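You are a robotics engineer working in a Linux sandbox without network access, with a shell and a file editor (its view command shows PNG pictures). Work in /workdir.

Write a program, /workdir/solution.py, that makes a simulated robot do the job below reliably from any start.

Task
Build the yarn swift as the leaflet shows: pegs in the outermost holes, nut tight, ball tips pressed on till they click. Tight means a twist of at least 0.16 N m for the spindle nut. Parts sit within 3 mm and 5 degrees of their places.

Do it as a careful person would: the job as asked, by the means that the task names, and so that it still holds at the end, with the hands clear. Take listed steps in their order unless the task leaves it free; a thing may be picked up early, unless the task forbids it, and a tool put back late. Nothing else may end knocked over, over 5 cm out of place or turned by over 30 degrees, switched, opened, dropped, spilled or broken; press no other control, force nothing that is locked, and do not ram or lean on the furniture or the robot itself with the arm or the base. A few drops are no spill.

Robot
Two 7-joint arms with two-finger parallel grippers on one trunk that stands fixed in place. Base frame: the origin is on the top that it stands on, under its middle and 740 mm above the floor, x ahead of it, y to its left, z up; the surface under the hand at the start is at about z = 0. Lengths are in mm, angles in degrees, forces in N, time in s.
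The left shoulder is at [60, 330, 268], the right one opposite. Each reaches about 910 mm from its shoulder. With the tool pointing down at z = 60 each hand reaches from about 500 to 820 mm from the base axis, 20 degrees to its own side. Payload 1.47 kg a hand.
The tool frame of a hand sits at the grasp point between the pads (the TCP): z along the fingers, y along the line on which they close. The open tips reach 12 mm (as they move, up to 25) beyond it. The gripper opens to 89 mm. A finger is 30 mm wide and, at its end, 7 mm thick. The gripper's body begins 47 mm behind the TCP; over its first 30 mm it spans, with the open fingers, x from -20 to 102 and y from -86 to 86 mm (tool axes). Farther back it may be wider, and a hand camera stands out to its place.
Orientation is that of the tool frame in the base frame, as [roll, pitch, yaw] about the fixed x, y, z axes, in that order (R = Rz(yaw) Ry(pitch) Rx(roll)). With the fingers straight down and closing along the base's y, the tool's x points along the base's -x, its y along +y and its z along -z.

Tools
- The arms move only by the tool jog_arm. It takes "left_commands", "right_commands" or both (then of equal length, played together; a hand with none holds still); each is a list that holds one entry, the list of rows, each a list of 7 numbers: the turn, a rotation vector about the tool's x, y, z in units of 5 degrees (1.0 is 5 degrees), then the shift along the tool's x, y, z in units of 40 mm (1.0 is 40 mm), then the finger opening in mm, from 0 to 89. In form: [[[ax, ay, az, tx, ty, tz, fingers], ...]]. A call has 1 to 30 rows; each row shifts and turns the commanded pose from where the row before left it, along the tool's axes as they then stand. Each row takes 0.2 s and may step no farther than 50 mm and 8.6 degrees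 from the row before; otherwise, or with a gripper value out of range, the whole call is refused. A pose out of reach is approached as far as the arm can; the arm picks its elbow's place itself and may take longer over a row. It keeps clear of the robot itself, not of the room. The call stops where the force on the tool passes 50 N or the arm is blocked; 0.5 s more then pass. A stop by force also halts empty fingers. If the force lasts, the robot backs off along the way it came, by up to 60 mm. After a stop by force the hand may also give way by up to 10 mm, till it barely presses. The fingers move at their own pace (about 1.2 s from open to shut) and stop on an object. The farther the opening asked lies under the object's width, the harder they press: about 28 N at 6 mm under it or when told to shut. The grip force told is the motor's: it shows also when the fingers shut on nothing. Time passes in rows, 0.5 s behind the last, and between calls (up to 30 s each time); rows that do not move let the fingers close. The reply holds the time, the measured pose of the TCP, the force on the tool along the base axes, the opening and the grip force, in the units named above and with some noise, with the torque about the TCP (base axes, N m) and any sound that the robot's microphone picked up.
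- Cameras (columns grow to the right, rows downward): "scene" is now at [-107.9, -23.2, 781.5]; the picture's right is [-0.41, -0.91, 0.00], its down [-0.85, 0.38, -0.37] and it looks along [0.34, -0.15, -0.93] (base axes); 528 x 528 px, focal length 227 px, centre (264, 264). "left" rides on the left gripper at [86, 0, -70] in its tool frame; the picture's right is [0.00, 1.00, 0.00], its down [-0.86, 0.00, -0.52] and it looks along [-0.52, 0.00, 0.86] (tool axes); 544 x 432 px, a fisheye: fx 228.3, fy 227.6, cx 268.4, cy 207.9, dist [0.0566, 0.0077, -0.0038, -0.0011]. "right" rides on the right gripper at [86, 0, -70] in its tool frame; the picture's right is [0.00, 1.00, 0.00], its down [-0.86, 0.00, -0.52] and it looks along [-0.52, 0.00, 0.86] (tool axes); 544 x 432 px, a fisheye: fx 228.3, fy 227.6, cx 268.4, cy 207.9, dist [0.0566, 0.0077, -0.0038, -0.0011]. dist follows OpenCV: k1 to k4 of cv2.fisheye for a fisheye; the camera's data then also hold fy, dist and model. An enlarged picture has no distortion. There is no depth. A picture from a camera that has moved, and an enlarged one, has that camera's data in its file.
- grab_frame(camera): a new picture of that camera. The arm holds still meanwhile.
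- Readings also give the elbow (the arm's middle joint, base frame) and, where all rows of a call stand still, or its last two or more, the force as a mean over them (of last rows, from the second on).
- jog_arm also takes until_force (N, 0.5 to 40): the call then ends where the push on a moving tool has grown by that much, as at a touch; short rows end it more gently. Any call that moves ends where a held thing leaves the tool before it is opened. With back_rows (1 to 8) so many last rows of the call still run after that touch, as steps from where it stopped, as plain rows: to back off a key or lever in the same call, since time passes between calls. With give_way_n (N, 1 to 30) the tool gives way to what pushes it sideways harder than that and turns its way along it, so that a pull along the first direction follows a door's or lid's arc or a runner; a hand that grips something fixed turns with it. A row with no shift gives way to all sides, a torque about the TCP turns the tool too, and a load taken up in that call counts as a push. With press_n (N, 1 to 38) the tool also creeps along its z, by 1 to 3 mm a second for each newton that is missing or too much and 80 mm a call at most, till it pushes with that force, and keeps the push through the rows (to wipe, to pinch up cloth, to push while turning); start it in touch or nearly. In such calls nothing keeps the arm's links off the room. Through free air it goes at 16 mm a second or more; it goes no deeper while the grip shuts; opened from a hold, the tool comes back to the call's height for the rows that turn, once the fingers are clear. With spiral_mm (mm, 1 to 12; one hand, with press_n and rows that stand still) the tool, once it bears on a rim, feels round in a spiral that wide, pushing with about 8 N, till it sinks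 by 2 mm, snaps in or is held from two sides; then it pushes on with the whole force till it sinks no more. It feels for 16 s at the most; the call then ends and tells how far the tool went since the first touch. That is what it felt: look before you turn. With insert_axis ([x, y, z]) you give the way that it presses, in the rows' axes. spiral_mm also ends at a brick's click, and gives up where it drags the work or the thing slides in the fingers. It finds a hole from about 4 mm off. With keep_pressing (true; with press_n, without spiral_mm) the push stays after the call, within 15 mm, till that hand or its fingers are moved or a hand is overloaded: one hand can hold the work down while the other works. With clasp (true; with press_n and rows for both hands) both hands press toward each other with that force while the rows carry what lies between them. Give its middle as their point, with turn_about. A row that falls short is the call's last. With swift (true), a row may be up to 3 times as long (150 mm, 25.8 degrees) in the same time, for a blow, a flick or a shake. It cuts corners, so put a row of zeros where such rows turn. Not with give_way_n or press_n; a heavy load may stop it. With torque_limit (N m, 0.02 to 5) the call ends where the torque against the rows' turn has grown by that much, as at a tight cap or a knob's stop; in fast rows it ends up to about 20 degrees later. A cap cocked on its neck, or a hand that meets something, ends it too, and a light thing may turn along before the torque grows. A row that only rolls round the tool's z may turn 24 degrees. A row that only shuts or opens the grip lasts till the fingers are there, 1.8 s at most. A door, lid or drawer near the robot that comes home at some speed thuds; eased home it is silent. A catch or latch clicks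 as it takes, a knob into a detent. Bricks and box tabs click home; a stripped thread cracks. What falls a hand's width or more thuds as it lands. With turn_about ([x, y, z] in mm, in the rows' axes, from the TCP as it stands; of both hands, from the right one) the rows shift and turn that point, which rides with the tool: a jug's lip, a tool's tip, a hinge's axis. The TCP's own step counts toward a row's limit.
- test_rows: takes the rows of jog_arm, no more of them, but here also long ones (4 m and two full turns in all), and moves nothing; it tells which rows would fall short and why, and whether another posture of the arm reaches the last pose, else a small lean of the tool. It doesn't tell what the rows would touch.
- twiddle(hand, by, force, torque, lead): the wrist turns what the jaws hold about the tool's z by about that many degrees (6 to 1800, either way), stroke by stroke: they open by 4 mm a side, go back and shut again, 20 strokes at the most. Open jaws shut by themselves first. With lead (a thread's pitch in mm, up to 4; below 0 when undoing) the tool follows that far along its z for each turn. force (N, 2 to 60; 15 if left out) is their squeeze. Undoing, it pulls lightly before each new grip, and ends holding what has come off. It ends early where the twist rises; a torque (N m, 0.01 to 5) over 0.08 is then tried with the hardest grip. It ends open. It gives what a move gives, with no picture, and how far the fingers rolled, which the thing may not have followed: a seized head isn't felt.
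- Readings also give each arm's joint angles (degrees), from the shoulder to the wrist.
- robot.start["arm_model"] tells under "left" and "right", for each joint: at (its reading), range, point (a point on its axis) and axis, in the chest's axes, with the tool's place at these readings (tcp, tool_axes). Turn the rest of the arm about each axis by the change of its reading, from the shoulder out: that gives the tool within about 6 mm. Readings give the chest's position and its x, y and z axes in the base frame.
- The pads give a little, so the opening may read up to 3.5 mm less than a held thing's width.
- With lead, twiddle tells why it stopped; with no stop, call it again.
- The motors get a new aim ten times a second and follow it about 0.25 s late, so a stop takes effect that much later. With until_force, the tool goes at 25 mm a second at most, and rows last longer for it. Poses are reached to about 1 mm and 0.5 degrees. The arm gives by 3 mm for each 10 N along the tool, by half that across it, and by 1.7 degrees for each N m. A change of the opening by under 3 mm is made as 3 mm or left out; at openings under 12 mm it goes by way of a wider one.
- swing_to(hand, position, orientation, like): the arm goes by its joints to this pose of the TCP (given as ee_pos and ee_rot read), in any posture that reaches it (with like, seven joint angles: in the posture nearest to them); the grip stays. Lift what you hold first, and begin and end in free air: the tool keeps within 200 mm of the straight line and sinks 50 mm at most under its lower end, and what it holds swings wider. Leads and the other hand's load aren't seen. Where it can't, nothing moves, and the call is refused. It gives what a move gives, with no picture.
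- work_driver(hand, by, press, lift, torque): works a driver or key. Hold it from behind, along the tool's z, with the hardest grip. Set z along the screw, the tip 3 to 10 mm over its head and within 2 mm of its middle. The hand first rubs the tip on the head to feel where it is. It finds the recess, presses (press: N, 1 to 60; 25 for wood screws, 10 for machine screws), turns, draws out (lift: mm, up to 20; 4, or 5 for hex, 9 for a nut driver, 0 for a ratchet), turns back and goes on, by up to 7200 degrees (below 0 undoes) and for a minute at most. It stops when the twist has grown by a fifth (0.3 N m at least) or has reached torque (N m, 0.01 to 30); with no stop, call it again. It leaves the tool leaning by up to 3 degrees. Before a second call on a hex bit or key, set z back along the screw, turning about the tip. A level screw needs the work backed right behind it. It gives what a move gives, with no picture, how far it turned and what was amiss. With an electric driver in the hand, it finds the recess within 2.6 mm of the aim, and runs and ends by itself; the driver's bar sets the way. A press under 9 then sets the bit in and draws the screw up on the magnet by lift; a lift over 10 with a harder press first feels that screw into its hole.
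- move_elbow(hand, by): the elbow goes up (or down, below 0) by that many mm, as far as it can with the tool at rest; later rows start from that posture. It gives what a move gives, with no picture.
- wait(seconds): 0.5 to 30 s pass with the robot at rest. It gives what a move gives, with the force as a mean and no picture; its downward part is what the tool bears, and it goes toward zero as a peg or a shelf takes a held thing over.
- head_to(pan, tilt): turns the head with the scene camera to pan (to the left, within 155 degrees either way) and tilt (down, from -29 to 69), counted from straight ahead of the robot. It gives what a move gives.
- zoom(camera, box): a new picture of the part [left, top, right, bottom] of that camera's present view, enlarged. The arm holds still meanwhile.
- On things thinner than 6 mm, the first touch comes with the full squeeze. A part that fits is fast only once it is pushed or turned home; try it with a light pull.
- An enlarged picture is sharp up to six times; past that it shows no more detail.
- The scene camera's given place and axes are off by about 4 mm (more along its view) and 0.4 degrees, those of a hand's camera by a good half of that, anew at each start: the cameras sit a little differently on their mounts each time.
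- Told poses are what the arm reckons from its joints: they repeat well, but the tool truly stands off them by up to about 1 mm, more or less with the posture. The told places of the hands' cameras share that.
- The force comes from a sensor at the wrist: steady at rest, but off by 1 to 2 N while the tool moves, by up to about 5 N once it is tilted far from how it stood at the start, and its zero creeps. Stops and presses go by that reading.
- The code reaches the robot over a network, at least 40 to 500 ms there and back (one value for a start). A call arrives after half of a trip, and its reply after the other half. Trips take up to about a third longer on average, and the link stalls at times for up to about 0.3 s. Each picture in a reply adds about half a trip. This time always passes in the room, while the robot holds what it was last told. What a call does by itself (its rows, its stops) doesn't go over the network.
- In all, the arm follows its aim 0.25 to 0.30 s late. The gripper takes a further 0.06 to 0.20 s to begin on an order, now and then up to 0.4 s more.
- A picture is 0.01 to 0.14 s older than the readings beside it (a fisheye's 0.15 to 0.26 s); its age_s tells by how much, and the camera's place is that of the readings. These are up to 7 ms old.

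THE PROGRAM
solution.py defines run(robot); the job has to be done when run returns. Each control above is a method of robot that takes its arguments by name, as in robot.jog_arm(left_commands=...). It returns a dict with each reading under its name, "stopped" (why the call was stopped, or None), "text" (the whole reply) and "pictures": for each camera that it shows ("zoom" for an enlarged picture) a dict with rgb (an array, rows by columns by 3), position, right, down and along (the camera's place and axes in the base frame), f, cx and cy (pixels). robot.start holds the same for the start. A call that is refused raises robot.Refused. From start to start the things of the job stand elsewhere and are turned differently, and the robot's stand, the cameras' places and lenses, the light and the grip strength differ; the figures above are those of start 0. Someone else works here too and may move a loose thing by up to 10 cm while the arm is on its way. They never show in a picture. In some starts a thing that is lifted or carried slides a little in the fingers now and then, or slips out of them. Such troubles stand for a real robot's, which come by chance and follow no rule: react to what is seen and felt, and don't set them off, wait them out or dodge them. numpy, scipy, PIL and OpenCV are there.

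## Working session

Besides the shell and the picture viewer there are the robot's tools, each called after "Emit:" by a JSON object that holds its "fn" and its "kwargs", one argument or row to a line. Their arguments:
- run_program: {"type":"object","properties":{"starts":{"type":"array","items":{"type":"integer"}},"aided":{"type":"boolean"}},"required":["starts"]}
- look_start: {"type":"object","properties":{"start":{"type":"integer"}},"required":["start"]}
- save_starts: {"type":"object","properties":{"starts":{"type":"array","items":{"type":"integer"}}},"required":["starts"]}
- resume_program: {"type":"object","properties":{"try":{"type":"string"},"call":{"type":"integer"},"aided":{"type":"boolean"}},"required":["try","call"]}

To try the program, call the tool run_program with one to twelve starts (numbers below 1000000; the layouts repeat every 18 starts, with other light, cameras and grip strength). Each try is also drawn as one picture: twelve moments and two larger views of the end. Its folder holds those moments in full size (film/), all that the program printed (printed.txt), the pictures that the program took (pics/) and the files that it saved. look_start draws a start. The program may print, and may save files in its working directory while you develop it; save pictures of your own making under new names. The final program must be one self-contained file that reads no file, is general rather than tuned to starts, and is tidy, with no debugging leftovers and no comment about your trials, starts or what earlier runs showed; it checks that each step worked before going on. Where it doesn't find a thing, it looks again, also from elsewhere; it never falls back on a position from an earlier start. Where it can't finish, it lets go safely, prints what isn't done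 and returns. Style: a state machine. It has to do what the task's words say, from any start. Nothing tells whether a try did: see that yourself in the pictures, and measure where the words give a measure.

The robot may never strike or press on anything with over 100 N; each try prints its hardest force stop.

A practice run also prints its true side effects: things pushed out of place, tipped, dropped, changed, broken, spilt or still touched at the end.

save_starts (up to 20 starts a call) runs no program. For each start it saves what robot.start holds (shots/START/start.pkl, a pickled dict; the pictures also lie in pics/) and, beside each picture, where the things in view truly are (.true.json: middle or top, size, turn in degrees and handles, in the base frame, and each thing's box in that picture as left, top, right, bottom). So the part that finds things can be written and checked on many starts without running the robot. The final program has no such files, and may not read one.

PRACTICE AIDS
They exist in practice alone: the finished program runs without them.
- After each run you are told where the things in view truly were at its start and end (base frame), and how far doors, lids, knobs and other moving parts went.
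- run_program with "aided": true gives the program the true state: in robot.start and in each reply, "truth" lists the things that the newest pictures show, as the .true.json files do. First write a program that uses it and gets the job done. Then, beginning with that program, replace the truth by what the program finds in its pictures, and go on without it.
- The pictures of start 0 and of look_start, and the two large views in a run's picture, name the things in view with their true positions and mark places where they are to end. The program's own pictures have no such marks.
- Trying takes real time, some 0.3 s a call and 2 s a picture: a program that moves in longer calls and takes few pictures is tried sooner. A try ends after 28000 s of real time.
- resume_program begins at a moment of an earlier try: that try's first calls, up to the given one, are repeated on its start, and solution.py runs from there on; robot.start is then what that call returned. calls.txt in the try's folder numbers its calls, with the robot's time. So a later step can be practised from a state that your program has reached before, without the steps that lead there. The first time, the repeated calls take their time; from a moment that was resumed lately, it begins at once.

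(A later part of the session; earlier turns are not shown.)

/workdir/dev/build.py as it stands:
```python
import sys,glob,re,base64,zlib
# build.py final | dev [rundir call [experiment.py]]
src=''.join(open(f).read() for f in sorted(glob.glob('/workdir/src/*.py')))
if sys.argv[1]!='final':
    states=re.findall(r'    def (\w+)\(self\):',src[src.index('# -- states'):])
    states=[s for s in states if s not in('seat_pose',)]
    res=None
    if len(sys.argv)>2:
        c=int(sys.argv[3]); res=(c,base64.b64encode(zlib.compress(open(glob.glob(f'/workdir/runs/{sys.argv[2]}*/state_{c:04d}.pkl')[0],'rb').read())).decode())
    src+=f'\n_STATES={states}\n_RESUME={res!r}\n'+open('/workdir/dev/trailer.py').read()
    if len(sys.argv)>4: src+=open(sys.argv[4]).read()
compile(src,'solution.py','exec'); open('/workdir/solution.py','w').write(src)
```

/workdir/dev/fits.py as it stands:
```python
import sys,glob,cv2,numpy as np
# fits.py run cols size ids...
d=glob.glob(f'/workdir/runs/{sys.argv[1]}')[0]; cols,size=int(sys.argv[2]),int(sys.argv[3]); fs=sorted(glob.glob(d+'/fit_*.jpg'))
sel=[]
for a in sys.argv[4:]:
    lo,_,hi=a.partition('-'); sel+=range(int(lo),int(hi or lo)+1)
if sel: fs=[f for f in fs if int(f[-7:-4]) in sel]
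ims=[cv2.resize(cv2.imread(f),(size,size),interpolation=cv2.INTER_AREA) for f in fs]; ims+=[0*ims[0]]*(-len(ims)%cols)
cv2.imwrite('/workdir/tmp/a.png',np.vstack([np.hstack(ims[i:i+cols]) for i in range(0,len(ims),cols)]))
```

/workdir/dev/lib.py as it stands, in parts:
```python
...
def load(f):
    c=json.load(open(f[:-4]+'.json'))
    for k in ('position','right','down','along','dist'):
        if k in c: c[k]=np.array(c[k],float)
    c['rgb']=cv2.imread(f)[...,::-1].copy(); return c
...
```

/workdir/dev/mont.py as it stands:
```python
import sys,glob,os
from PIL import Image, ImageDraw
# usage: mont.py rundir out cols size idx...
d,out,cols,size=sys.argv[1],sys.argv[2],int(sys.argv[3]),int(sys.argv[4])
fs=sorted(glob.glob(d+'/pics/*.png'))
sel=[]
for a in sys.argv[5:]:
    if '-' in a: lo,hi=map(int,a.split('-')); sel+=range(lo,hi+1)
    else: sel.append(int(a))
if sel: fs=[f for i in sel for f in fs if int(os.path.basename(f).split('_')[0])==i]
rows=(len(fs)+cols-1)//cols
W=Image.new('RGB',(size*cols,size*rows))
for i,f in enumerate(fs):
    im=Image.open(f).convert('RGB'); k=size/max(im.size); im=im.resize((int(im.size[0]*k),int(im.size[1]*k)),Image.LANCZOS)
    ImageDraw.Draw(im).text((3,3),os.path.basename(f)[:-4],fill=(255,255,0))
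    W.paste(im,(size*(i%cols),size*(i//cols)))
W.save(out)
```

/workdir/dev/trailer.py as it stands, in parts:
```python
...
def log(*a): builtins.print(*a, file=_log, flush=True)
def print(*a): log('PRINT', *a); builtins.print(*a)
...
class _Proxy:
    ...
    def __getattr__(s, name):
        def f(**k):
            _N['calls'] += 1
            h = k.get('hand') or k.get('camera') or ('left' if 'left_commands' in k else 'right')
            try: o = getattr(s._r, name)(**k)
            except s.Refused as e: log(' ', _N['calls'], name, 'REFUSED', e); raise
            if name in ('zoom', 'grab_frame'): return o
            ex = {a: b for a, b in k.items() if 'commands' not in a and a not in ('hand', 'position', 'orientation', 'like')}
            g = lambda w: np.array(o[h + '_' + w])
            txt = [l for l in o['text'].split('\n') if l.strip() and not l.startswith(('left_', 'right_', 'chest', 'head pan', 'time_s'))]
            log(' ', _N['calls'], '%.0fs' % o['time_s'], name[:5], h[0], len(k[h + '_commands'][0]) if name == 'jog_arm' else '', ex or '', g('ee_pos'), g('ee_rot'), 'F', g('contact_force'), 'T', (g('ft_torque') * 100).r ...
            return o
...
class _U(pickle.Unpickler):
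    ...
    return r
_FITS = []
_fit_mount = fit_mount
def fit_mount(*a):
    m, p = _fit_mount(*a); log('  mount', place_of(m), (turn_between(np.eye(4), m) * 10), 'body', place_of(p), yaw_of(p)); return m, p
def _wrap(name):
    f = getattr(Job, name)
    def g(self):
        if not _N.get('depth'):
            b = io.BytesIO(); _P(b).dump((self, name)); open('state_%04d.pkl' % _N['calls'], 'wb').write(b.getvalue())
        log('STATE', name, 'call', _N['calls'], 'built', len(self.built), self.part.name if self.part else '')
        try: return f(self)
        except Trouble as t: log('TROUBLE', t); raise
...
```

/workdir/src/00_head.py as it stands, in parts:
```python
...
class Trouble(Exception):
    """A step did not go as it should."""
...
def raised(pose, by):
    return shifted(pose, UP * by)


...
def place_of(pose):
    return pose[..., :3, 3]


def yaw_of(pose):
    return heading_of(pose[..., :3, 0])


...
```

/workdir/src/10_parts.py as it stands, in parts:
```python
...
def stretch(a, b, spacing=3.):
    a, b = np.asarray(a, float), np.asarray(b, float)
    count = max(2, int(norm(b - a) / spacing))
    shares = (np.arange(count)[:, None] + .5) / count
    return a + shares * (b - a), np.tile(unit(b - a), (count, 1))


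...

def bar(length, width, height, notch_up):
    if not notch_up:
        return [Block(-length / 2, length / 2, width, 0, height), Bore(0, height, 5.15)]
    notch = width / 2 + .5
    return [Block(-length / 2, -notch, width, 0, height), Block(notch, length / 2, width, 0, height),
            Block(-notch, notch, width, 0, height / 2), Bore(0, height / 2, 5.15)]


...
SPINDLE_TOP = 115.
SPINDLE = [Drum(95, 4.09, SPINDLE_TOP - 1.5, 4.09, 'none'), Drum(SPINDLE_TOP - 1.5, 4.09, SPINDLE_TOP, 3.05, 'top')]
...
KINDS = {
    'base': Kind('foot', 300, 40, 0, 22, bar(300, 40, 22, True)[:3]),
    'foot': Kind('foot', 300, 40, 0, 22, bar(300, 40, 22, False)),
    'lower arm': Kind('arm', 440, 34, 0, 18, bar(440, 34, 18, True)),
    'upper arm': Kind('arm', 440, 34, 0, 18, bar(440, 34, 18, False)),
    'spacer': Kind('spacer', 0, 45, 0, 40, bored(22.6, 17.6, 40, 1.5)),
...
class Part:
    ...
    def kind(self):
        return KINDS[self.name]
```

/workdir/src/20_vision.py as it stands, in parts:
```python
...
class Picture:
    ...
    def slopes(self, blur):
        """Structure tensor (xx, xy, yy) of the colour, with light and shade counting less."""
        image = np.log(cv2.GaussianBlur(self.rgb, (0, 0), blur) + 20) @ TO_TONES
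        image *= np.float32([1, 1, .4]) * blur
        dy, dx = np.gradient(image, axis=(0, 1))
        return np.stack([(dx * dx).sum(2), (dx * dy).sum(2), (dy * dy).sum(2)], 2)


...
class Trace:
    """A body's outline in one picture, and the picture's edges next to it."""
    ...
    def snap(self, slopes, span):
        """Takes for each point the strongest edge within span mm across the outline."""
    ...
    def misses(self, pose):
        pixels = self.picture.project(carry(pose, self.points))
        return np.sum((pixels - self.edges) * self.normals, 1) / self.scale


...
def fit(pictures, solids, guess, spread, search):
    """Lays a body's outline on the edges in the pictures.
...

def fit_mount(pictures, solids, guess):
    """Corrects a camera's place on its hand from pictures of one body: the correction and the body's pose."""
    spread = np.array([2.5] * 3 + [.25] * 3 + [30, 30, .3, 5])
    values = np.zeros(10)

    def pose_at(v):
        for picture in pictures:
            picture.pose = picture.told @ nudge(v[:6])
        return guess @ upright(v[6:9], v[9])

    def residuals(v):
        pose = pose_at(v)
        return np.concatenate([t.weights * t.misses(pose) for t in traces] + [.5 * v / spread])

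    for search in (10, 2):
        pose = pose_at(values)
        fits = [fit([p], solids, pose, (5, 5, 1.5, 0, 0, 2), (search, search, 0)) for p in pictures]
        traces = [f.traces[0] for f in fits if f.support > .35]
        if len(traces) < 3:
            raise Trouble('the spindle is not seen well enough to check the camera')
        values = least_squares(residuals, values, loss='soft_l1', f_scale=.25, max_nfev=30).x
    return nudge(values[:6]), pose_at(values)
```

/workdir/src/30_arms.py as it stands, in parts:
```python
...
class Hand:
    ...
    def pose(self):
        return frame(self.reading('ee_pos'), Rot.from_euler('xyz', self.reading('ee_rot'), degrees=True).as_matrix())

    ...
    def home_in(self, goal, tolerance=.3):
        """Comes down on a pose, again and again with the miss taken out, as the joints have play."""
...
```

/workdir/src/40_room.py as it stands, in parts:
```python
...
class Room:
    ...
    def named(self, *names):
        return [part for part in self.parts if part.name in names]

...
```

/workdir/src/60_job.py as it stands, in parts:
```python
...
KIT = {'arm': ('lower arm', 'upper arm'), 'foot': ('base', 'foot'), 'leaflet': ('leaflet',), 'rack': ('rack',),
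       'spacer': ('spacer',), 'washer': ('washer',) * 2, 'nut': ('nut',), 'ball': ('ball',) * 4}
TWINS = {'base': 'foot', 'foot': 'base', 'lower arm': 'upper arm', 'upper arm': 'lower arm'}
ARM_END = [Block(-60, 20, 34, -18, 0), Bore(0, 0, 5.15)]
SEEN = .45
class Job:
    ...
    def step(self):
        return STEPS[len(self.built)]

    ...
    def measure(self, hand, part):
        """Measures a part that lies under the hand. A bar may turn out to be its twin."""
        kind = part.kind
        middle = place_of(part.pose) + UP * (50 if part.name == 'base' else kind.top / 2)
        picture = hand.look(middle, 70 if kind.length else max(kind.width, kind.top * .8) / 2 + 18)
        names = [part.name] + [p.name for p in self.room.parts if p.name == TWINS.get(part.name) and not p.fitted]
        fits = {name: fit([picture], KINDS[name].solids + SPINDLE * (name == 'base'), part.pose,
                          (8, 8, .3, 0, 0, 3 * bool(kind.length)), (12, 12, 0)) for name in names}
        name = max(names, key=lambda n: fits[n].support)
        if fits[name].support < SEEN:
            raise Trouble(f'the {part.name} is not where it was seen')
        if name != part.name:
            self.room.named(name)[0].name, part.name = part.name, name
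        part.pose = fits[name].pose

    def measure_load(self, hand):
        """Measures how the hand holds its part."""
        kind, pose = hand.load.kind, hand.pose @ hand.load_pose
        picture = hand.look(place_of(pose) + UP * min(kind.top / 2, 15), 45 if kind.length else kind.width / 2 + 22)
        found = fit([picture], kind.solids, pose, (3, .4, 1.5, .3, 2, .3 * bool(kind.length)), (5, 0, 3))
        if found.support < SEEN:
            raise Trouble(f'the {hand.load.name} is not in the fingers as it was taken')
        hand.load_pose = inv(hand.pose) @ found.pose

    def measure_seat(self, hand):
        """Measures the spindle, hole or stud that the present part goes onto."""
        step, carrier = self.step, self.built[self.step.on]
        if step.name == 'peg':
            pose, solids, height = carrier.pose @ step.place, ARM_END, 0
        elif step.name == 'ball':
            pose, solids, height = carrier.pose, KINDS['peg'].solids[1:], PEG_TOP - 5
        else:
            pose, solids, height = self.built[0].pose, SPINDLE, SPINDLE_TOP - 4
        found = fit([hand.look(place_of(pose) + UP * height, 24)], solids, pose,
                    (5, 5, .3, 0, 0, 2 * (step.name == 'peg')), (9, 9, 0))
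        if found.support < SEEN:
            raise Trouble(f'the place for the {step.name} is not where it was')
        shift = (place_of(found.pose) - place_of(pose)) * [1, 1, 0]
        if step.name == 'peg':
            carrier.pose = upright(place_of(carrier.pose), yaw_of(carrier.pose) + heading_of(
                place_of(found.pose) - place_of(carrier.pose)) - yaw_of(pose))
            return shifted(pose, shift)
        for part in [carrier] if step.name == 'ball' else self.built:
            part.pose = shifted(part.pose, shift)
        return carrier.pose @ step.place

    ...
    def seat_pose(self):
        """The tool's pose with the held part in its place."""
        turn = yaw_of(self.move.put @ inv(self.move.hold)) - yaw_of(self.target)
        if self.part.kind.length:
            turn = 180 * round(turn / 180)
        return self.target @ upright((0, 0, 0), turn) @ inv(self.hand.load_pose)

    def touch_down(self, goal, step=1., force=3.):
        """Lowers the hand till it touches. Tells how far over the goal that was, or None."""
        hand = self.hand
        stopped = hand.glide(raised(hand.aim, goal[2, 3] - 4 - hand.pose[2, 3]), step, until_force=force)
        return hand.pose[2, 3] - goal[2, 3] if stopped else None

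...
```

```bash
cd /workdir && cut -c1-230 runs/013_start16/log.txt | sed 's/  */ /g' | grep -v "^ File\|^ ~\|^ state\|^ try" | head -90; python3 dev/fits.py 013_start16 6 300; ls runs/013_start3/pics | head -20; wc -l solution.py
```

```text
STATE survey call 0 built 0 
 1 2s swing l [456.2 369.6 454.1] [-179.9 0.4 -59.9] F [ 0.3 0.2 -0.5] T [-3 3 1] w 88.7 0.1 J3 -1
 2 5s swing l [184.6 546.6 560.2] [-180. 0.1 60.2] F [0.7 0.1 0.4] T [-3 9 1] w 88.7 0.1 J3 -1
 3 8s swing r [ 310.3 -639.7 429.7] [179.9 0.1 -0.1] F [ 0.1 0.1 -0.3] T [-1 2 0] w 88.7 0.1 J3 -3
 5 12s swing r [ 395. -395.7 434.2] [-179.9 0. -0.2] F [ 0.1 0.2 -0.1] T [-3 2 1] w 88.7 0.1 J3 -2
 6 13s swing r [ 310. -190.2 429.5] [-180. 0. -0.1] F [-0.1 -0.1 -0.5] T [ 3 -1 1] w 88.7 0.0 J3 -1
 8 16s swing r [ 323.9 -403.4 499.8] [179.9 0. -30.1] F [-0.3 0.2 -0.2] T [-2 -3 0] w 88.7 0.0 J3 -1
 9 18s swing r [ 184.7 -547.2 560.6] [180. 0.1 -59.9] F [ 0.1 0.1 -0.1] T [-1 2 0] w 88.7 0.0 J3 -1
 10 20s swing l [309.8 260. 430. ] [-179.9 0. 0.2] F [ 0. 0.5 -0.2] T [-9 1 1] w 88.7 0.1 J3 -0
STATE identify call 11 built 0 
STATE plan_site call 11 built 0 
 12 34s swing l [299.3 428.1 500.1] [180. 0. 30.1] F [-0.3 -0.1 -0.3] T [-2 -4 1] w 88.7 0.1 J3 -0
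 13 36s swing l [184.8 546.5 560.1] [179.9 0. 59.9] F [ 0. -0.1 0. ] T [1 1 0] w 88.7 0.1 J3 -2
STATE choose call 13 built 0 
STATE approach call 13 built 0 base
 14 39s swing r [ 330. -404.5 370.6] [178.7 7.6 -7. ] F [-0.1 0.1 -0.3] T [-1 -1 1] w 88.7 0.0 J3 -1
 15 40s swing r [ 239.4 -234.6 156.3] [179.7 15.3 48.2] F [ 0.1 0.1 -0.3] T [-3 2 0] w 88.7 0.0 J3 1
 16 44s jog_a r 2 [ 240. -234.4 155.8] [179.9 15.1 48.1] F [ 0.1 -0.1 -0.1] T [1 3 1] w 21.9 0.1 J3 1 right joints allow a turn about the tool's z of: [240.0, -230.0]
 fit 1 measure sup 0.85 n 326 at [ 235. -239.2 -3.5] d [-2.5 4.6 -3.5] [ 0. 0. -0.]
 fit 2 measure sup 0.80 n 235 at [ 237.8 -248.2 -3.6] d [-11.9 4.6 -3.6] [ 0. 0. -0.]
STATE pick call 17 built 0 base
 18 45s jog_a r 1 [ 236.6 -237.5 127.5] [179.9 15.2 48.1] F [ 0. -0.1 -0.1] T [0 1 0] w 21.9 0.1 J3 1 right joints allow a turn about the tool's z of: [240.0, -230.0]
 19 48s jog_a r 6 {'until_force': 8} [ 235.9 -237.9 92.5] [179.9 15.2 48.1] F [-0.3 -0.3 -0.4] T [ 2 -3 0] w 21.9 0.0 J3 1 right joints allow a turn about the tool's z of: [240.0, -210.0]
 20 49s jog_a r 1 [ 236.2 -238.1 94.7] [179.9 15.1 48.1] F [ 0. 0.3 -0.2] T [-6 0 0] w 21.9 0.0 J3 1 right joints allow a turn about the tool's z of: [240.0, -220.0]
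 21 50s jog_a r 2 [ 236.3 -237.7 87. ] [179.9 15.2 48.1] F [ 0.3 -0.1 -0.1] T [ 0 5 -2] w 21.9 0.1 J3 1 right joints allow a turn about the tool's z of: [240.0, -210.0]
 22 51s jog_a r 3 [ 236.8 -237.4 81.9] [179.9 15.2 48.1] F [ 0.1 -0.1 -0.4] T [-1 3 1] w 21.9 0.1 J3 1 right joints allow a turn about the tool's z of: [240.0, -210.0]
 23 53s jog_a r 2 [ 236.9 -237.5 82.1] [179.8 15.1 48.1] F [ 0.7 -0.4 0.1] T [-6 0 2] w 8.0 28.1 J3 1 right joints allow a turn about the tool's z of: [240.0, -210.0]
 24 55s jog_a r 6 [ 236.8 -237.6 106.8] [179.9 15.1 48.1] F [ 0. 0. -2.3] T [-1 2 0] w 8.0 27.6 J3 1 right joints allow a turn about the tool's z of: [240.0, -220.0]
 25 57s jog_a r 4 [ 236.2 -237.8 152.6] [179.9 15.2 48.1] F [ 0.1 0.1 -2.2] T [-1 2 0] w 8.0 27.0 J3 1 right joints allow a turn about the tool's z of: [220.0, -230.0]
STATE bring call 25 built 0 base
 26 58s swing r [ 280.7 -225.4 136.2] [-179.8 15.1 8. ] F [-0.1 0. -2.5] T [-1 0 1] w 8.0 27.8 J3 1
STATE set_down call 26 built 0 base
 27 60s jog_a r 6 [ 281.1 -224.9 93.9] [-179.9 15.1 8.2] F [ 0. 0. -2.3] T [-1 0 2] w 8.0 27.6 J3 1 right joints allow a turn about the tool's z of: [200.0, -240.0]
 28 64s jog_a r 13 {'until_force': 3.0} [ 280.5 -225.3 82.2] [-179.9 15.1 8.2] F [-0.8 -0.6 0.2] T [1 1 1] w 8.0 28.1 J3 1 right joints allow a turn about the tool's z of: [200.0, -240.0]
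STATE release call 28 built 0 base
 29 66s jog_a r 2 [ 280.5 -225.3 82.2] [-179.9 15.1 8.2] F [ 0. 0.2 -0.2] T [-3 3 2] w 20.4 0.0 J3 1 right joints allow a turn about the tool's z of: [200.0, -240.0]
 30 68s jog_a r 6 [ 280.3 -225.3 164.5] [-179.9 15.1 8.2] F [ 0. -0.1 -0.5] T [1 3 0] w 20.4 0.1 J3 1 right joints allow a turn about the tool's z of: [200.0, -260.0]
STATE calibrate call 30 built 1 base
 31 69s jog_a r 2 [ 280.5 -225.1 164.4] [-179.9 15.1 8.2] F [ 0.1 0. -0.4] T [-1 4 0] w 70.0 0.0 J3 1 right joints allow a turn about the tool's z of: [200.0, -260.0]
 32 72s swing r [ 278.1 -225.5 169.9] [179.9 -0.2 -84.4] F [ 0.3 -0.1 -0.2] T [2 5 0] w 70.0 0.0 J3 0
 34 76s swing r [ 278.4 -225.4 169.7] [179.9 0. 25.6] F [0.2 0. 0.2] T [1 3 1] w 70.0 0.0 J3 1
 36 80s swing r [ 278.5 -225.3 169.8] [179.9 -0.1 135.5] F [ 0.1 -0.2 -0.4] T [3 2 1] w 70.0 0.0 J3 -1
 38 82s swing r [ 285.1 -295.7 160.3] [-179.8 -0.2 95.4] F [ 0.4 0. -0.2] T [0 8 1] w 70.0 0.1 J3 -1
 fit 3 fit_mount sup 0.88 n 274 at [ 282.4 -225. -0.9] d [-1.9 3.4 -0.9] [0. 0. 1.8]
 fit 4 fit_mount sup 0.92 n 255 at [ 278.5 -223.1 -2.4] d [-2.2 -1. -2.4] [0. 0. 1.7]
 fit 5 fit_mount sup 0.94 n 240 at [ 278.3 -226.9 -1.4] d [ 1.4 0.3 -1.4] [0. 0. 1.9]
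 fit 6 fit_mount sup 0.91 n 238 at [ 277.5 -225.2 -1.6] d [ 0.2 -1.1 -1.6] [0. 0. 1.9]
 fit 7 fit_mount sup 0.88 n 275 at [ 280. -225.2 0.2] d [0.2 0. 0.2] [0. 0. 0.]
 fit 8 fit_mount sup 0.93 n 255 at [ 279.7 -225.3 -0.9] d [ 0.3 -0.2 -0.9] [ 0. 0. -0.1]
 fit 9 fit_mount sup 0.94 n 242 at [ 280. -225.1 -0.1] d [ 0.1 0. -0. ] [ 0. 0. -0.]
 fit 10 fit_mount sup 0.93 n 238 at [ 280. -225. -0.4] d [-0. -0. -0.3] [0. 0. 0.1]
 mount [ 2. 0.9 -1. ] [0.9 1.2 0.9] body [ 280. -225. -0.] -110.01818149402506
STATE choose call 39 built 1 base
STATE approach call 39 built 1 foot
 40 87s swing r [326.7 251.7 96.3] [-179.9 -0.1 6.6] F [0.1 0.1 0.3] T [-1 1 0] w 70.0 0.0 J3 1
 41 89s jog_a r 2 [326.9 251.4 96.3] [-179.9 -0.1 6.6] F [ 0.2 0.1 -0.2] T [-2 4 1] w 54.1 0.0 J3 1 right joints allow a turn about the tool's z of: [130.0, -260.0]
 fit 11 measure sup 1.00 n 165 at [259.4 242.1 -0.3] d [ 0. -1.4 -0.3] [0. 0. 0.7]
STATE pick call 42 built 1 foot
 43 91s jog_a r 1 [326.6 250.2 70.8] [180. 0. 7.2] F [ 0.1 0.1 -0.2] T [-1 2 1] w 54.1 0.0 J3 1 right joints allow a turn about the tool's z of: [140.0, -260.0]
 44 93s jog_a r 6 {'until_force': 8} [326.6 250.8 36.4] [180. 0. 7.2] F [ 0.1 -0.3 -0.3] T [5 2 0] w 54.1 0.1 J3 1 right joints allow a turn about the tool's z of: [140.0, -260.0]
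 45 94s jog_a r 1 [326.7 250.7 39.3] [-179.9 0. 7.2] F [ 0.1 0.2 -0.5] T [-3 3 0] w 54.1 0.0 J3 1 right joints allow a turn about the tool's z of: [140.0, -260.0]
 46 96s jog_a r 2 [326.9 250.6 30.4] [180. 0. 7.2] F [ 0.1 -0.1 -0.1] T [1 2 1] w 54.1 0.1 J3 1 right joints allow a turn about the tool's z of: [140.0, -260.0]
 47 97s jog_a r 3 [326.5 250.3 26.2] [180. 0. 7.2] F [ 0. -0.2 -0.2] T [2 1 1] w 54.1 0.0 J3 1 right joints allow a turn about the tool's z of: [140.0, -260.0]
 48 99s jog_a r 2 [326.5 250.3 26.4] [180. 0. 7.2] F [-0.2 -1. 0.2] T [6 0 4] w 40.0 27.9 J3 1 right joints allow a turn about the tool's z of: [140.0, -260.0]
 49 101s jog_a r 6 [327. 250.3 50.3] [180. -0.2 7.2] F [-0.3 -0.2 -1.7] T [ 5 -15 0] w 40.0 27.2 J3 1 right joints allow a turn about the tool's z of: [140.0, -260.0]
 50 103s jog_a r 4 [326.6 249.6 96.1] [180. -0.1 7.2] F [ 0.3 -0.3 -2. ] T [ 6 -6 1] w 40.0 27.6 J3 1 right joints allow a turn about the tool's z of: [130.0, -260.0]
STATE bring call 50 built 1 foot
 51 105s swing r [ 343.7 -249.3 171.5] [-180. 0.1 -19.9] F [ 0.3 -0.3 -1.5] T [ 1 -5 0] w 40.0 27.1 J3 0
 fit 12 measure_load sup 1.00 n 87 at [ 279.7 -225.7 145.4] d [-0.6 0.4 0.5] [-0. 0. 0.2]
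STATE thread_on call 52 built 1 foot
 53 107s jog_a r 1 [ 344. -249.2 142.9] [-180. -0.1 -20.3] F [-0.1 -0.1 -1.8] T [ -3 -11 0] w 40.0 27.2 J3 0 right joints allow a turn about the tool's z of: [180.0, -260.0]
 54 108s jog_a r 2 [ 343.7 -249.1 133.7] [-180. 0. -20.4] F [ 0. 0.1 -1.7] T [-5 -9 2] w 40.0 27.3 J3 0 right joints allow a turn about the tool's z of: [180.0, -260.0]
 55 111s jog_a r 9 {'until_force': 4} [ 343.8 -249.1 123.7] [-180. -0.1 -20.3] F [-0.1 -0.1 -1.8] T [-2 -9 1] w 40.0 27.3 J3 0 right joints allow a turn about the tool's z of: [180.0, -260.0]
 56 113s jog_a r 21 {'until_force': 6} [ 344.4 -248.9 111.1] [-179.9 0.3 -20.2] F [ 0. -0.1 -1.6] T [-1 -8 0] w 40.0 27.6 J3 0 right joints allow a turn about the tool's z of: [180.0, -260.0] stopped in row 6 (right hand):
TROUBLE the foot did not go down to its place
Traceback (most recent call last):
<run_path>.Trouble: the foot did not go down to its place

000_left.json
000_left.png
000_right.json
000_right.png
000_scene.json
000_scene.png
004_zoom.json
004_zoom.png
008_zoom.json
008_zoom.png
010_zoom.json
010_zoom.png
014_zoom.json
014_zoom.png
1335 solution.py
```

View /workdir/tmp/a.png

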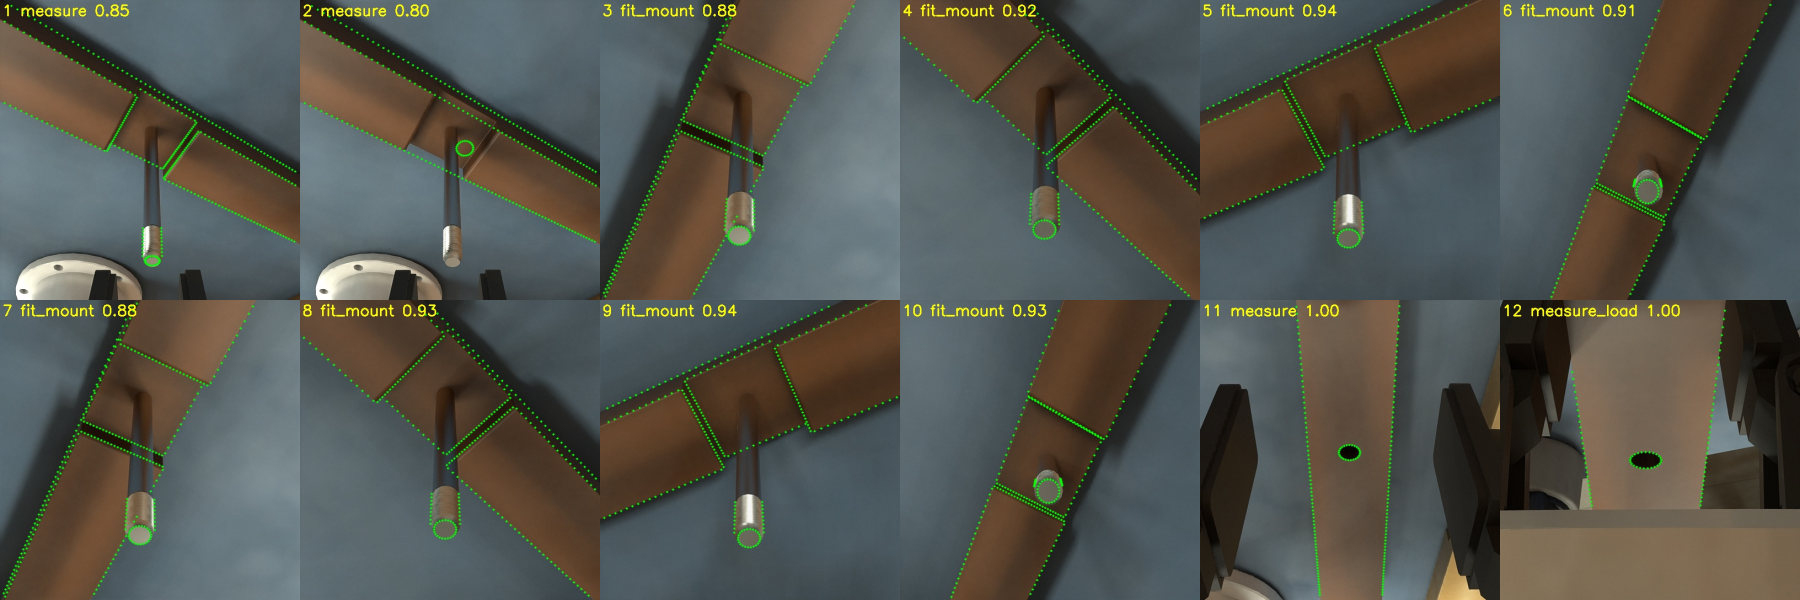

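```bash
cd /workdir && grep " 56 " runs/013_start16/log.txt | cut -c150-; sed -i "s/'head pan', 'time_s'))\]/'head pan', 'time_s', 'right joints', 'left joints'))]/" dev/trailer.py; cat >> dev/lib.py <<'EOF'
def state(run,call):
    G=globals()
    class U(pickle.Unpickler):
        def persistent_load(s,i): return None if i=='robot' else G[i]
    return U(open(glob.glob(f'/workdir/runs/{run}*/state_{call:04d}.pkl')[0],'rb')).load()[0]
EOF
python3 - <<'EOF'
exec(open('/workdir/dev/lib.py').read())
j=state('013_start3',11)
for p in j.room.parts: print(p.name,place_of(p.pose).round(),round(yaw_of(p.pose)),end='; ')
print(j.room.table_sides)
EOF
python3 dev/mont.py runs/013_start3 tmp/a.png 4 400 4 8 10 14; ls runs/013_start16/film
```

```text
llow a turn about the tool's z of: [180.0, -260.0] stopped in row 6 (right hand): the force on the tool changed by as much as was asked; the commanded pose now lies on the row's line, as far along as the tool got
lower arm [292. 630.   0.] 5; upper arm [270. 555.   0.] -1; base [226. 748.   0.] 173; foot [243. 292.  -6.] 109; leaflet [476. 272.   0.] -80; rack [185.  70.   0.] 14; spacer [ 290. -211.    0.] 0; washer [ 178. -194.    0.] 0; washer [ 116. -177.    0.] 0; nut [  29. -177.    0.] 0; ball [245. -40.   0.] 0; ball [384. -94.   0.] 0; ball [195. -39.   0.] 0; ball [ 82. -99.   0.] 0; peg [103.  50.  22.] 14; peg [158.  63.  22.] 14; peg [212.  77.  22.] 14; peg [266.  91.  22.] 14; (np.float64(-420.0), np.float64(980.0))
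00_0s.png
01_14s.png
02_20s.png
03_41s.png
04_53s.png
05_58s.png
06_69s.png
07_76s.png
08_87s.png
09_99s.png
10_105s.png
11_113s.png
```

View /workdir/runs/013_start16/film.png

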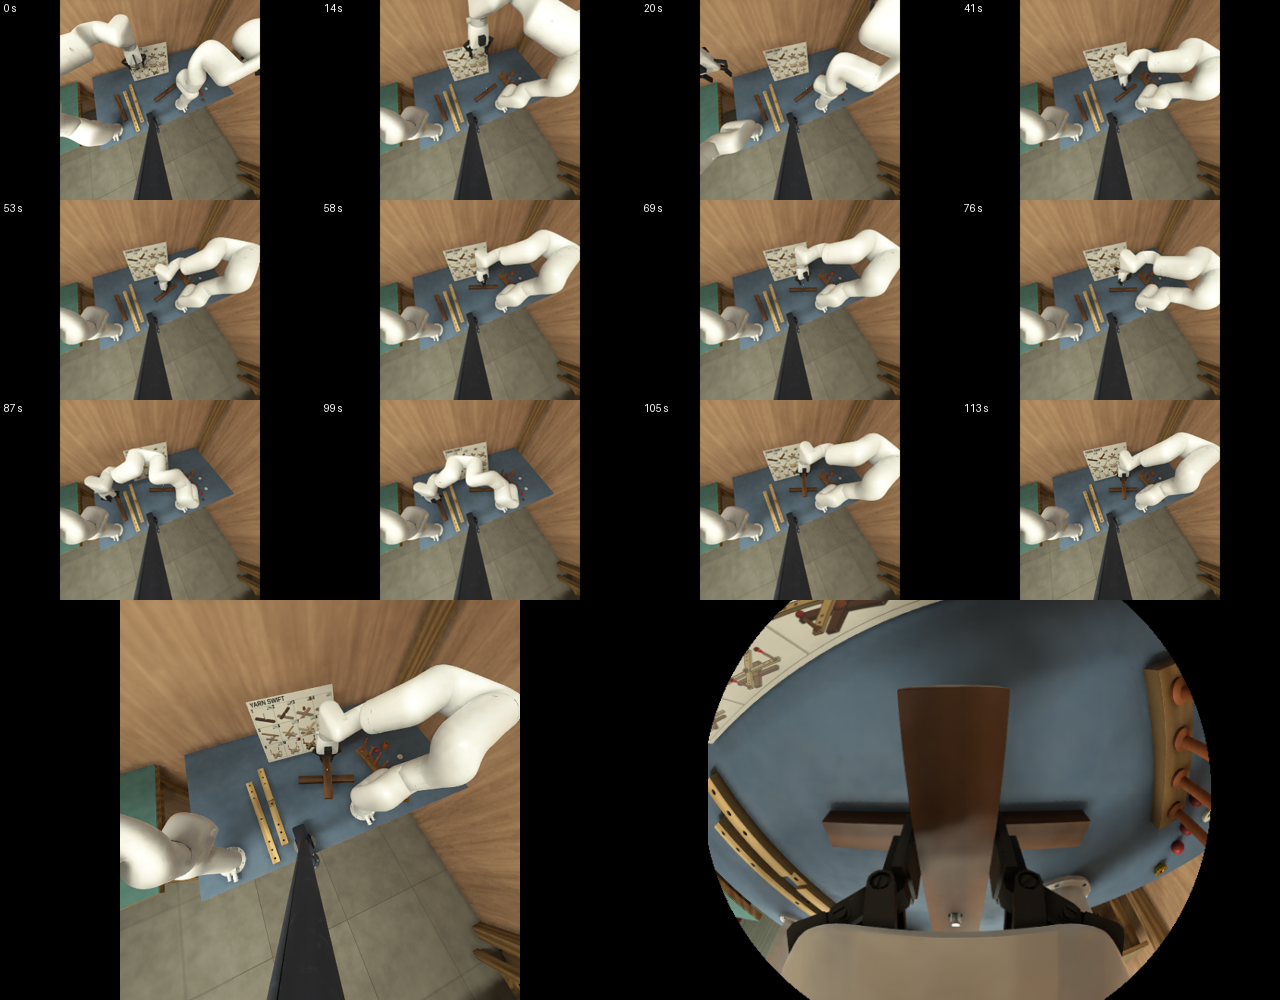

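View /workdir/tmp/a.png

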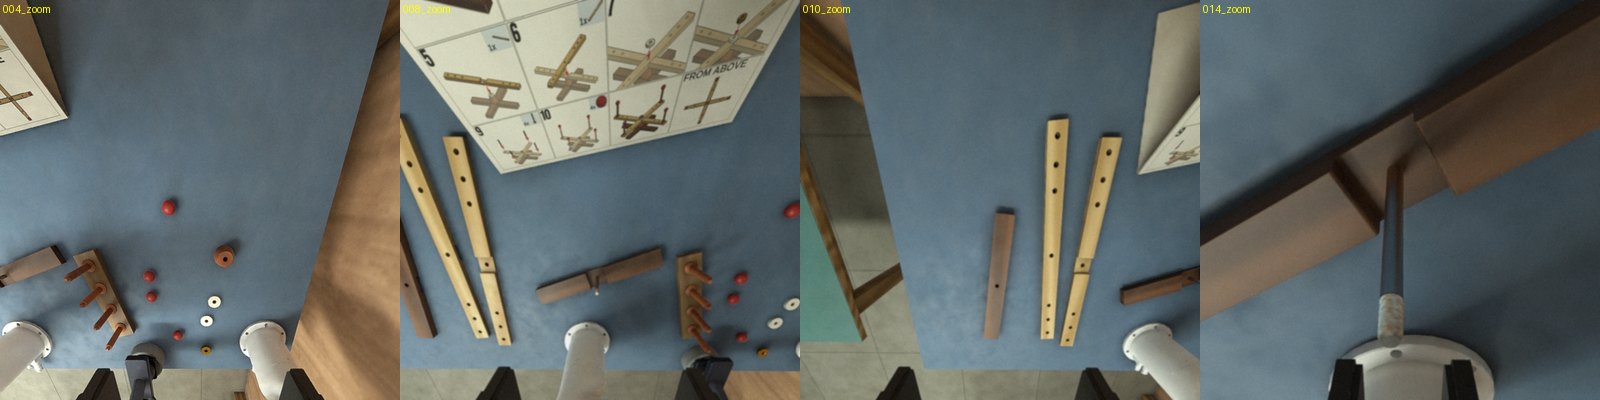

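```bash
cd /workdir && python3 - <<'EOF'
s=open('src/10_parts.py').read()
s=s.replace('''def bar(length''','''class Notch(namedtuple('Notch', 'width z')):
    """The two upper edges of a notch across a bar."""

    def edges(self, eye):
        half = self.width / 2
        return [stretch((x, 3 - half, self.z), (x, half - 3, self.z), 1.) for x in (-half - .5, half + .5)]

    def holds(self, p):
        return np.zeros(p.shape[:-1], bool)


def bar(length''')
open('src/10_parts.py','w').write(s)
s=open('src/20_vision.py').read()
s=s.replace('''def fit_mount(''','''def shows(picture, solids, pose):
    """The share of a body's outline that the picture shows at a pose."""
    trace = Trace(picture, solids, pose)
    if len(trace.points) < 12:
        return 0.
    trace.snap(picture.slopes(1.5), 1.5)
    return float(np.mean(trace.weights * (abs(trace.misses(pose)) < 1.2)))


def fit_mount(''')
open('src/20_vision.py','w').write(s)
s=open('src/60_job.py').read()
a=s.index("        names = [part.name] + "); b=s.index("    def measure_load")
s=s[:a]+'''
        def fitted(name):
            return fit([picture], KINDS[name].solids + SPINDLE * (name == 'base'), part.pose,
                       (8, 8, 0, 0, 0, 3 * bool(kind.length)), (12, 12, 0))

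        name = part.name
        if kind.length:
            notched, plain = KIT[kind.patch]
            name = notched if shows(picture, [Notch(kind.width, kind.top)], fitted(notched).pose) > .5 else plain
        found = fitted(name)
        if found.support < SEEN:
            raise Trouble(f'the {part.name} is not where it was seen')
        if name != part.name:
            self.room.named(name)[0].name, part.name = part.name, name
        part.pose = found.pose

'''+s[b:]
s=s.replace("TWINS = {'base': 'foot', 'foot': 'base', 'lower arm': 'upper arm', 'upper arm': 'lower arm'}\n","")
s=s.replace("(5, 5, .3, 0, 0, 2 * (step.name == 'peg'))","(5, 5, 0, 0, 0, 2 * (step.name == 'peg'))")
open('src/60_job.py','w').write(s)
s=open('dev/trailer.py').read()
s=s.replace("_FITS = []\n","""_FITS = []
_shows = shows
def shows(*a):
    r = _shows(*a); log('  shows %.2f' % r); return r
""")
s=s.replace("'J3 %.0f' % g('joint angles')[2], *txt)","*[t[:22] if 'changed by as much' in t else t for t in txt])")
open('dev/trailer.py','w').write(s)
EOF
cat > tmp/e.py <<'EOF'

def experiment(job, name):
    hand, seat = job.hand, job.seat_pose()
    rim = raised(seat, SPINDLE_TOP - 11)
    hand.home_in(raised(rim, 4))
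    log('seat', place_of(seat))
    job.touch_down(raised(rim, -3), 1.2, 4)
    for i in range(16):
        over = job.touch_down(raised(seat, max(0, hand.pose[2,3]-seat[2,3]-6)), 2, 5)
        if over is not None and hand.pose[2,3]-seat[2,3] < 2.5: break
    state = job.release
    while state: state = state()
EOF
python3 dev/build.py dev 013_start16 52 tmp/e.py; cat > dev/lg.sh <<'EOF'
#!/bin/bash
# lg.sh run [from-pattern]
sed 's/  */ /g; s/\[ /[/g; s/ \]/]/g; s/until_force/uf/; s/jog_a/j/' /workdir/runs/$1/log.txt | grep -v "^ File\|^ ~\|^ state\|^ try\|^ else\|^ raise\|^Traceback\|^ while" | cut -c1-${2:-220}
EOF
chmod +x dev/lg.sh; sed -n 50,54p runs/013_start16/calls.txt | cut -c1-100
```

```text
50 102.6 s jog_arm
51 105.3 s swing_to
52 105.7 s zoom
53 106.9 s jog_arm
54 108.2 s jog_arm
```

Emit:
{"fn": "resume_program", "kwargs": {
  "try": "013_start16",
  "call": 52
}}

```text
start 16: the program ran to its end; ended at 161 s after 33 calls; force stops 0; side effects: none; picture: runs/014_start16/film.png
truly, at the start (base frame, mm): 
truly, at the end (base frame, mm): 
.py", line 873, in travel
    hand.swing(hand.chain.forward(joints[None])[2][0], joints)
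    ~~~~~~~~~~^^^^^^^^^^^^^^^^^^^^^^^^^^^^^^^^^^^^^^^^^^^^^^^^
  File "solution.py", line 682, in swing
    raise Trouble(f'the {self.name} arm was stopped: {stopped}')
<run_path>.Trouble: the right arm was stopped: stopped (right hand): the held thing left the tool; the commanded pose is now the measured one
```

```bash
cd /workdir && dev/lg.sh 014_start16 | head -50; python3 dev/fits.py 014_start16 6 300
```

```text
 53 107s j r 1 [343.3 -249.1 142.7] [-179.9 -0.2 -20.4] F [-0.1 0.2 -2.] T [-7 -11 -1] w 40.0 26.6
 54 108s j r 2 [343.2 -249.2 134.] [-179.9 -0.1 -20.3] F [-0.1 0. -1.7] T [-4 -11 2] w 40.0 27.2
 55 109s j r 1 [344.6 -248.8 142.3] [-179.9 -0.2 -20.4] F [0.2 0. -1.8] T [-4 -7 0] w 40.0 27.6
 56 110s j r 2 [344.4 -249. 134.5] [-179.9 -0.1 -20.4] F [0. -0.2 -1.8] T [-1 -9 1] w 40.0 27.7
 57 112s j r 1 [343.8 -248.8 142.3] [-179.9 -0.1 -20.3] F [-0.3 0. -1.8] T [-4 -12 1] w 40.0 27.3
 58 113s j r 2 [343.9 -248.8 134.4] [-179.9 -0.1 -20.3] F [0.1 -0.3 -1.4] T [0 -7 0] w 40.0 27.0
seat [343.8 -249. 26.3]
 59 116s j r 10 {'uf': 4} [343.9 -249.1 123.7] [-179.9 -0.1 -20.3] F [-0.1 -0.1 -1.7] T [-3 -11 1] w 40.0 27.7
 60 117s j r 5 {'uf': 5} [343.8 -248.9 112.8] [-179.9 -0.1 -20.3] F [-0.2 -0.1 -1.4] T [-2 -13 1] w 40.0 27.5
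 61 119s j r 5 {'uf': 5} [343.9 -249.1 103.6] [-179.9 -0.2 -20.3] F [0. -0.1 -1.8] T [-3 -9 1] w 40.0 27.5
 62 121s j r 5 {'uf': 5} [343.8 -248.8 93.3] [-179.9 -0.2 -20.3] F [-0.1 -0.3 -1.8] T [1 -11 1] w 40.0 27.6
 63 123s j r 5 {'uf': 5} [343.7 -248.8 83.3] [-179.9 -0.2 -20.3] F [-0.3 0.2 -1.9] T [-7 -14 1] w 40.0 27.4
 64 125s j r 5 {'uf': 5} [343.8 -249. 72.9] [-179.9 -0.1 -20.3] F [-0.3 -0.1 -2.] T [-2 -13 1] w 40.0 27.4
 65 127s j r 5 {'uf': 5} [343.9 -248.8 63.5] [-179.9 -0.1 -20.3] F [0.2 -0.3 -1.7] T [1 -7 1] w 40.0 27.5
 66 129s j r 5 {'uf': 5} [343.7 -248.8 53.7] [-179.9 -0.1 -20.3] F [0.2 0.2 -1.6] T [-6 -7 1] w 40.0 27.4
 67 130s j r 5 {'uf': 5} [344.2 -248.8 43.6] [-179.9 -0.2 -20.3] F [-0.1 -0.2 -1.9] T [0 -12 1] w 40.0 27.1
 68 132s j r 5 {'uf': 5} [343.9 -248.8 33.2] [-179.9 -0.1 -20.3] F [-0.1 0.3 -1.6] T [-8 -11 2] w 40.0 27.7
 69 134s j r 5 {'uf': 5} [344.3 -248.6 26.2] [-179.9 -0.1 -20.4] F [-0.4 -0.1 1.] T [6 12 3] w 40.0 27.3 stopped in row 5 (righ
STATE release call 69 built 1 foot
 70 136s j r 2 [343.5 -248.3 26.4] [-179.9 -0.1 -20.3] F [0.2 -0.1 -0.1] T [2 3 0] w 52.4 0.1
 71 139s j r 10 [343.8 -248.6 164.7] [-179.9 -0.1 -20.3] F [0.2 0.1 -0.1] T [-1 4 1] w 52.4 0.0
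STATE check call 71 built 2 foot
 fit 1 check sup 0.97 n 177 at [280.9 -225. 0.4] d [0.8 0.3 0.4] [0. 0. -0.]
STATE choose call 72 built 2 foot
STATE approach call 72 built 2 spacer
 73 142s swing r [388.7 -417. 199.4] [180. 0.1 -47.7] F [0.2 0.2 -0.4] T [-2 4 0] w 52.4 0.0
 74 144s swing r [350.8 -630.9 121.1] [-179.9 0.1 -75.2] F [-0.1 -0.2 0.3] T [2 0 1] w 52.4 0.1
 75 146s j r 2 [350.9 -630.5 121.] [-179.9 0. -75.1] F [0. 0.2 0.] T [-3 0 1] w 52.4 0.1
 fit 2 fitted sup 0.62 n 251 at [352.5 -634. 0.] d [1.3 -2.8 0.] [0. 0. 0.]
STATE pick call 76 built 2 spacer
 77 148s j r 1 [353. -634.5 96.3] [-179.9 0.1 -75.1] F [0.2 0.3 -0.5] T [-5 4 0] w 52.4 0.0
 78 150s j r 6 {'uf': 8} [352.4 -634.3 60.9] [-179.9 0.1 -75.1] F [0. 0. -0.1] T [1 -1 1] w 52.4 0.1
 79 151s j r 1 [352.4 -634.2 63.2] [-179.9 0. -75.1] F [-0.1 -0.1 0.] T [2 -1 0] w 52.4 0.1
 80 152s j r 2 [352.6 -634.4 54.6] [-179.9 0.1 -75.1] F [0. -0.4 -0.2] T [6 0 1] w 52.4 0.0
 81 154s j r 2 [352.7 -634.5 51.6] [-179.9 0.1 -75.1] F [0.3 0. -0.3] T [0 5 2] w 52.4 0.0
 82 156s j r 2 [352.5 -634.4 51.7] [-179.9 0. -75.] F [-0.1 0.1 -0.2] T [0 2 0] w 37.2 28.2
 83 158s j r 7 [352.9 -634.2 75.9] [-179.9 0. -75.] F [0.1 0. 0.1] T [0 2 0] w 37.2 27.6
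 84 160s j r 4 [351.3 -634.2 121.5] [-179.9 0.1 -75.1] F [0.1 -0.2 -0.6] T [4 3 1] w 37.2 27.9
STATE bring call 84 built 2 spacer
 85 161s swing r [388.6 -589.5 157.6] [-178.7 -0.8 -67.4] F [10.2 5.8 6.4] T [-61 92 6] w 0.0 15.9 stopped (right hand): the held thing left the tool; the commanded pose is now the measured one
TROUBLE the right arm was stopped: stopped (right hand): the held thing left the tool; the commanded pose is now the measured one
 if 'experiment' in _G: return experiment(job, name)
 self.send(hand, above)
 self.room.travel(hand, pose)
 hand.swing(hand.chain.forward(joints[None])[2][0], joints)
<run_path>.Trouble: the right arm was stopped: stopped (right hand): the held thing left the tool; the commanded pose is now the measured one
```

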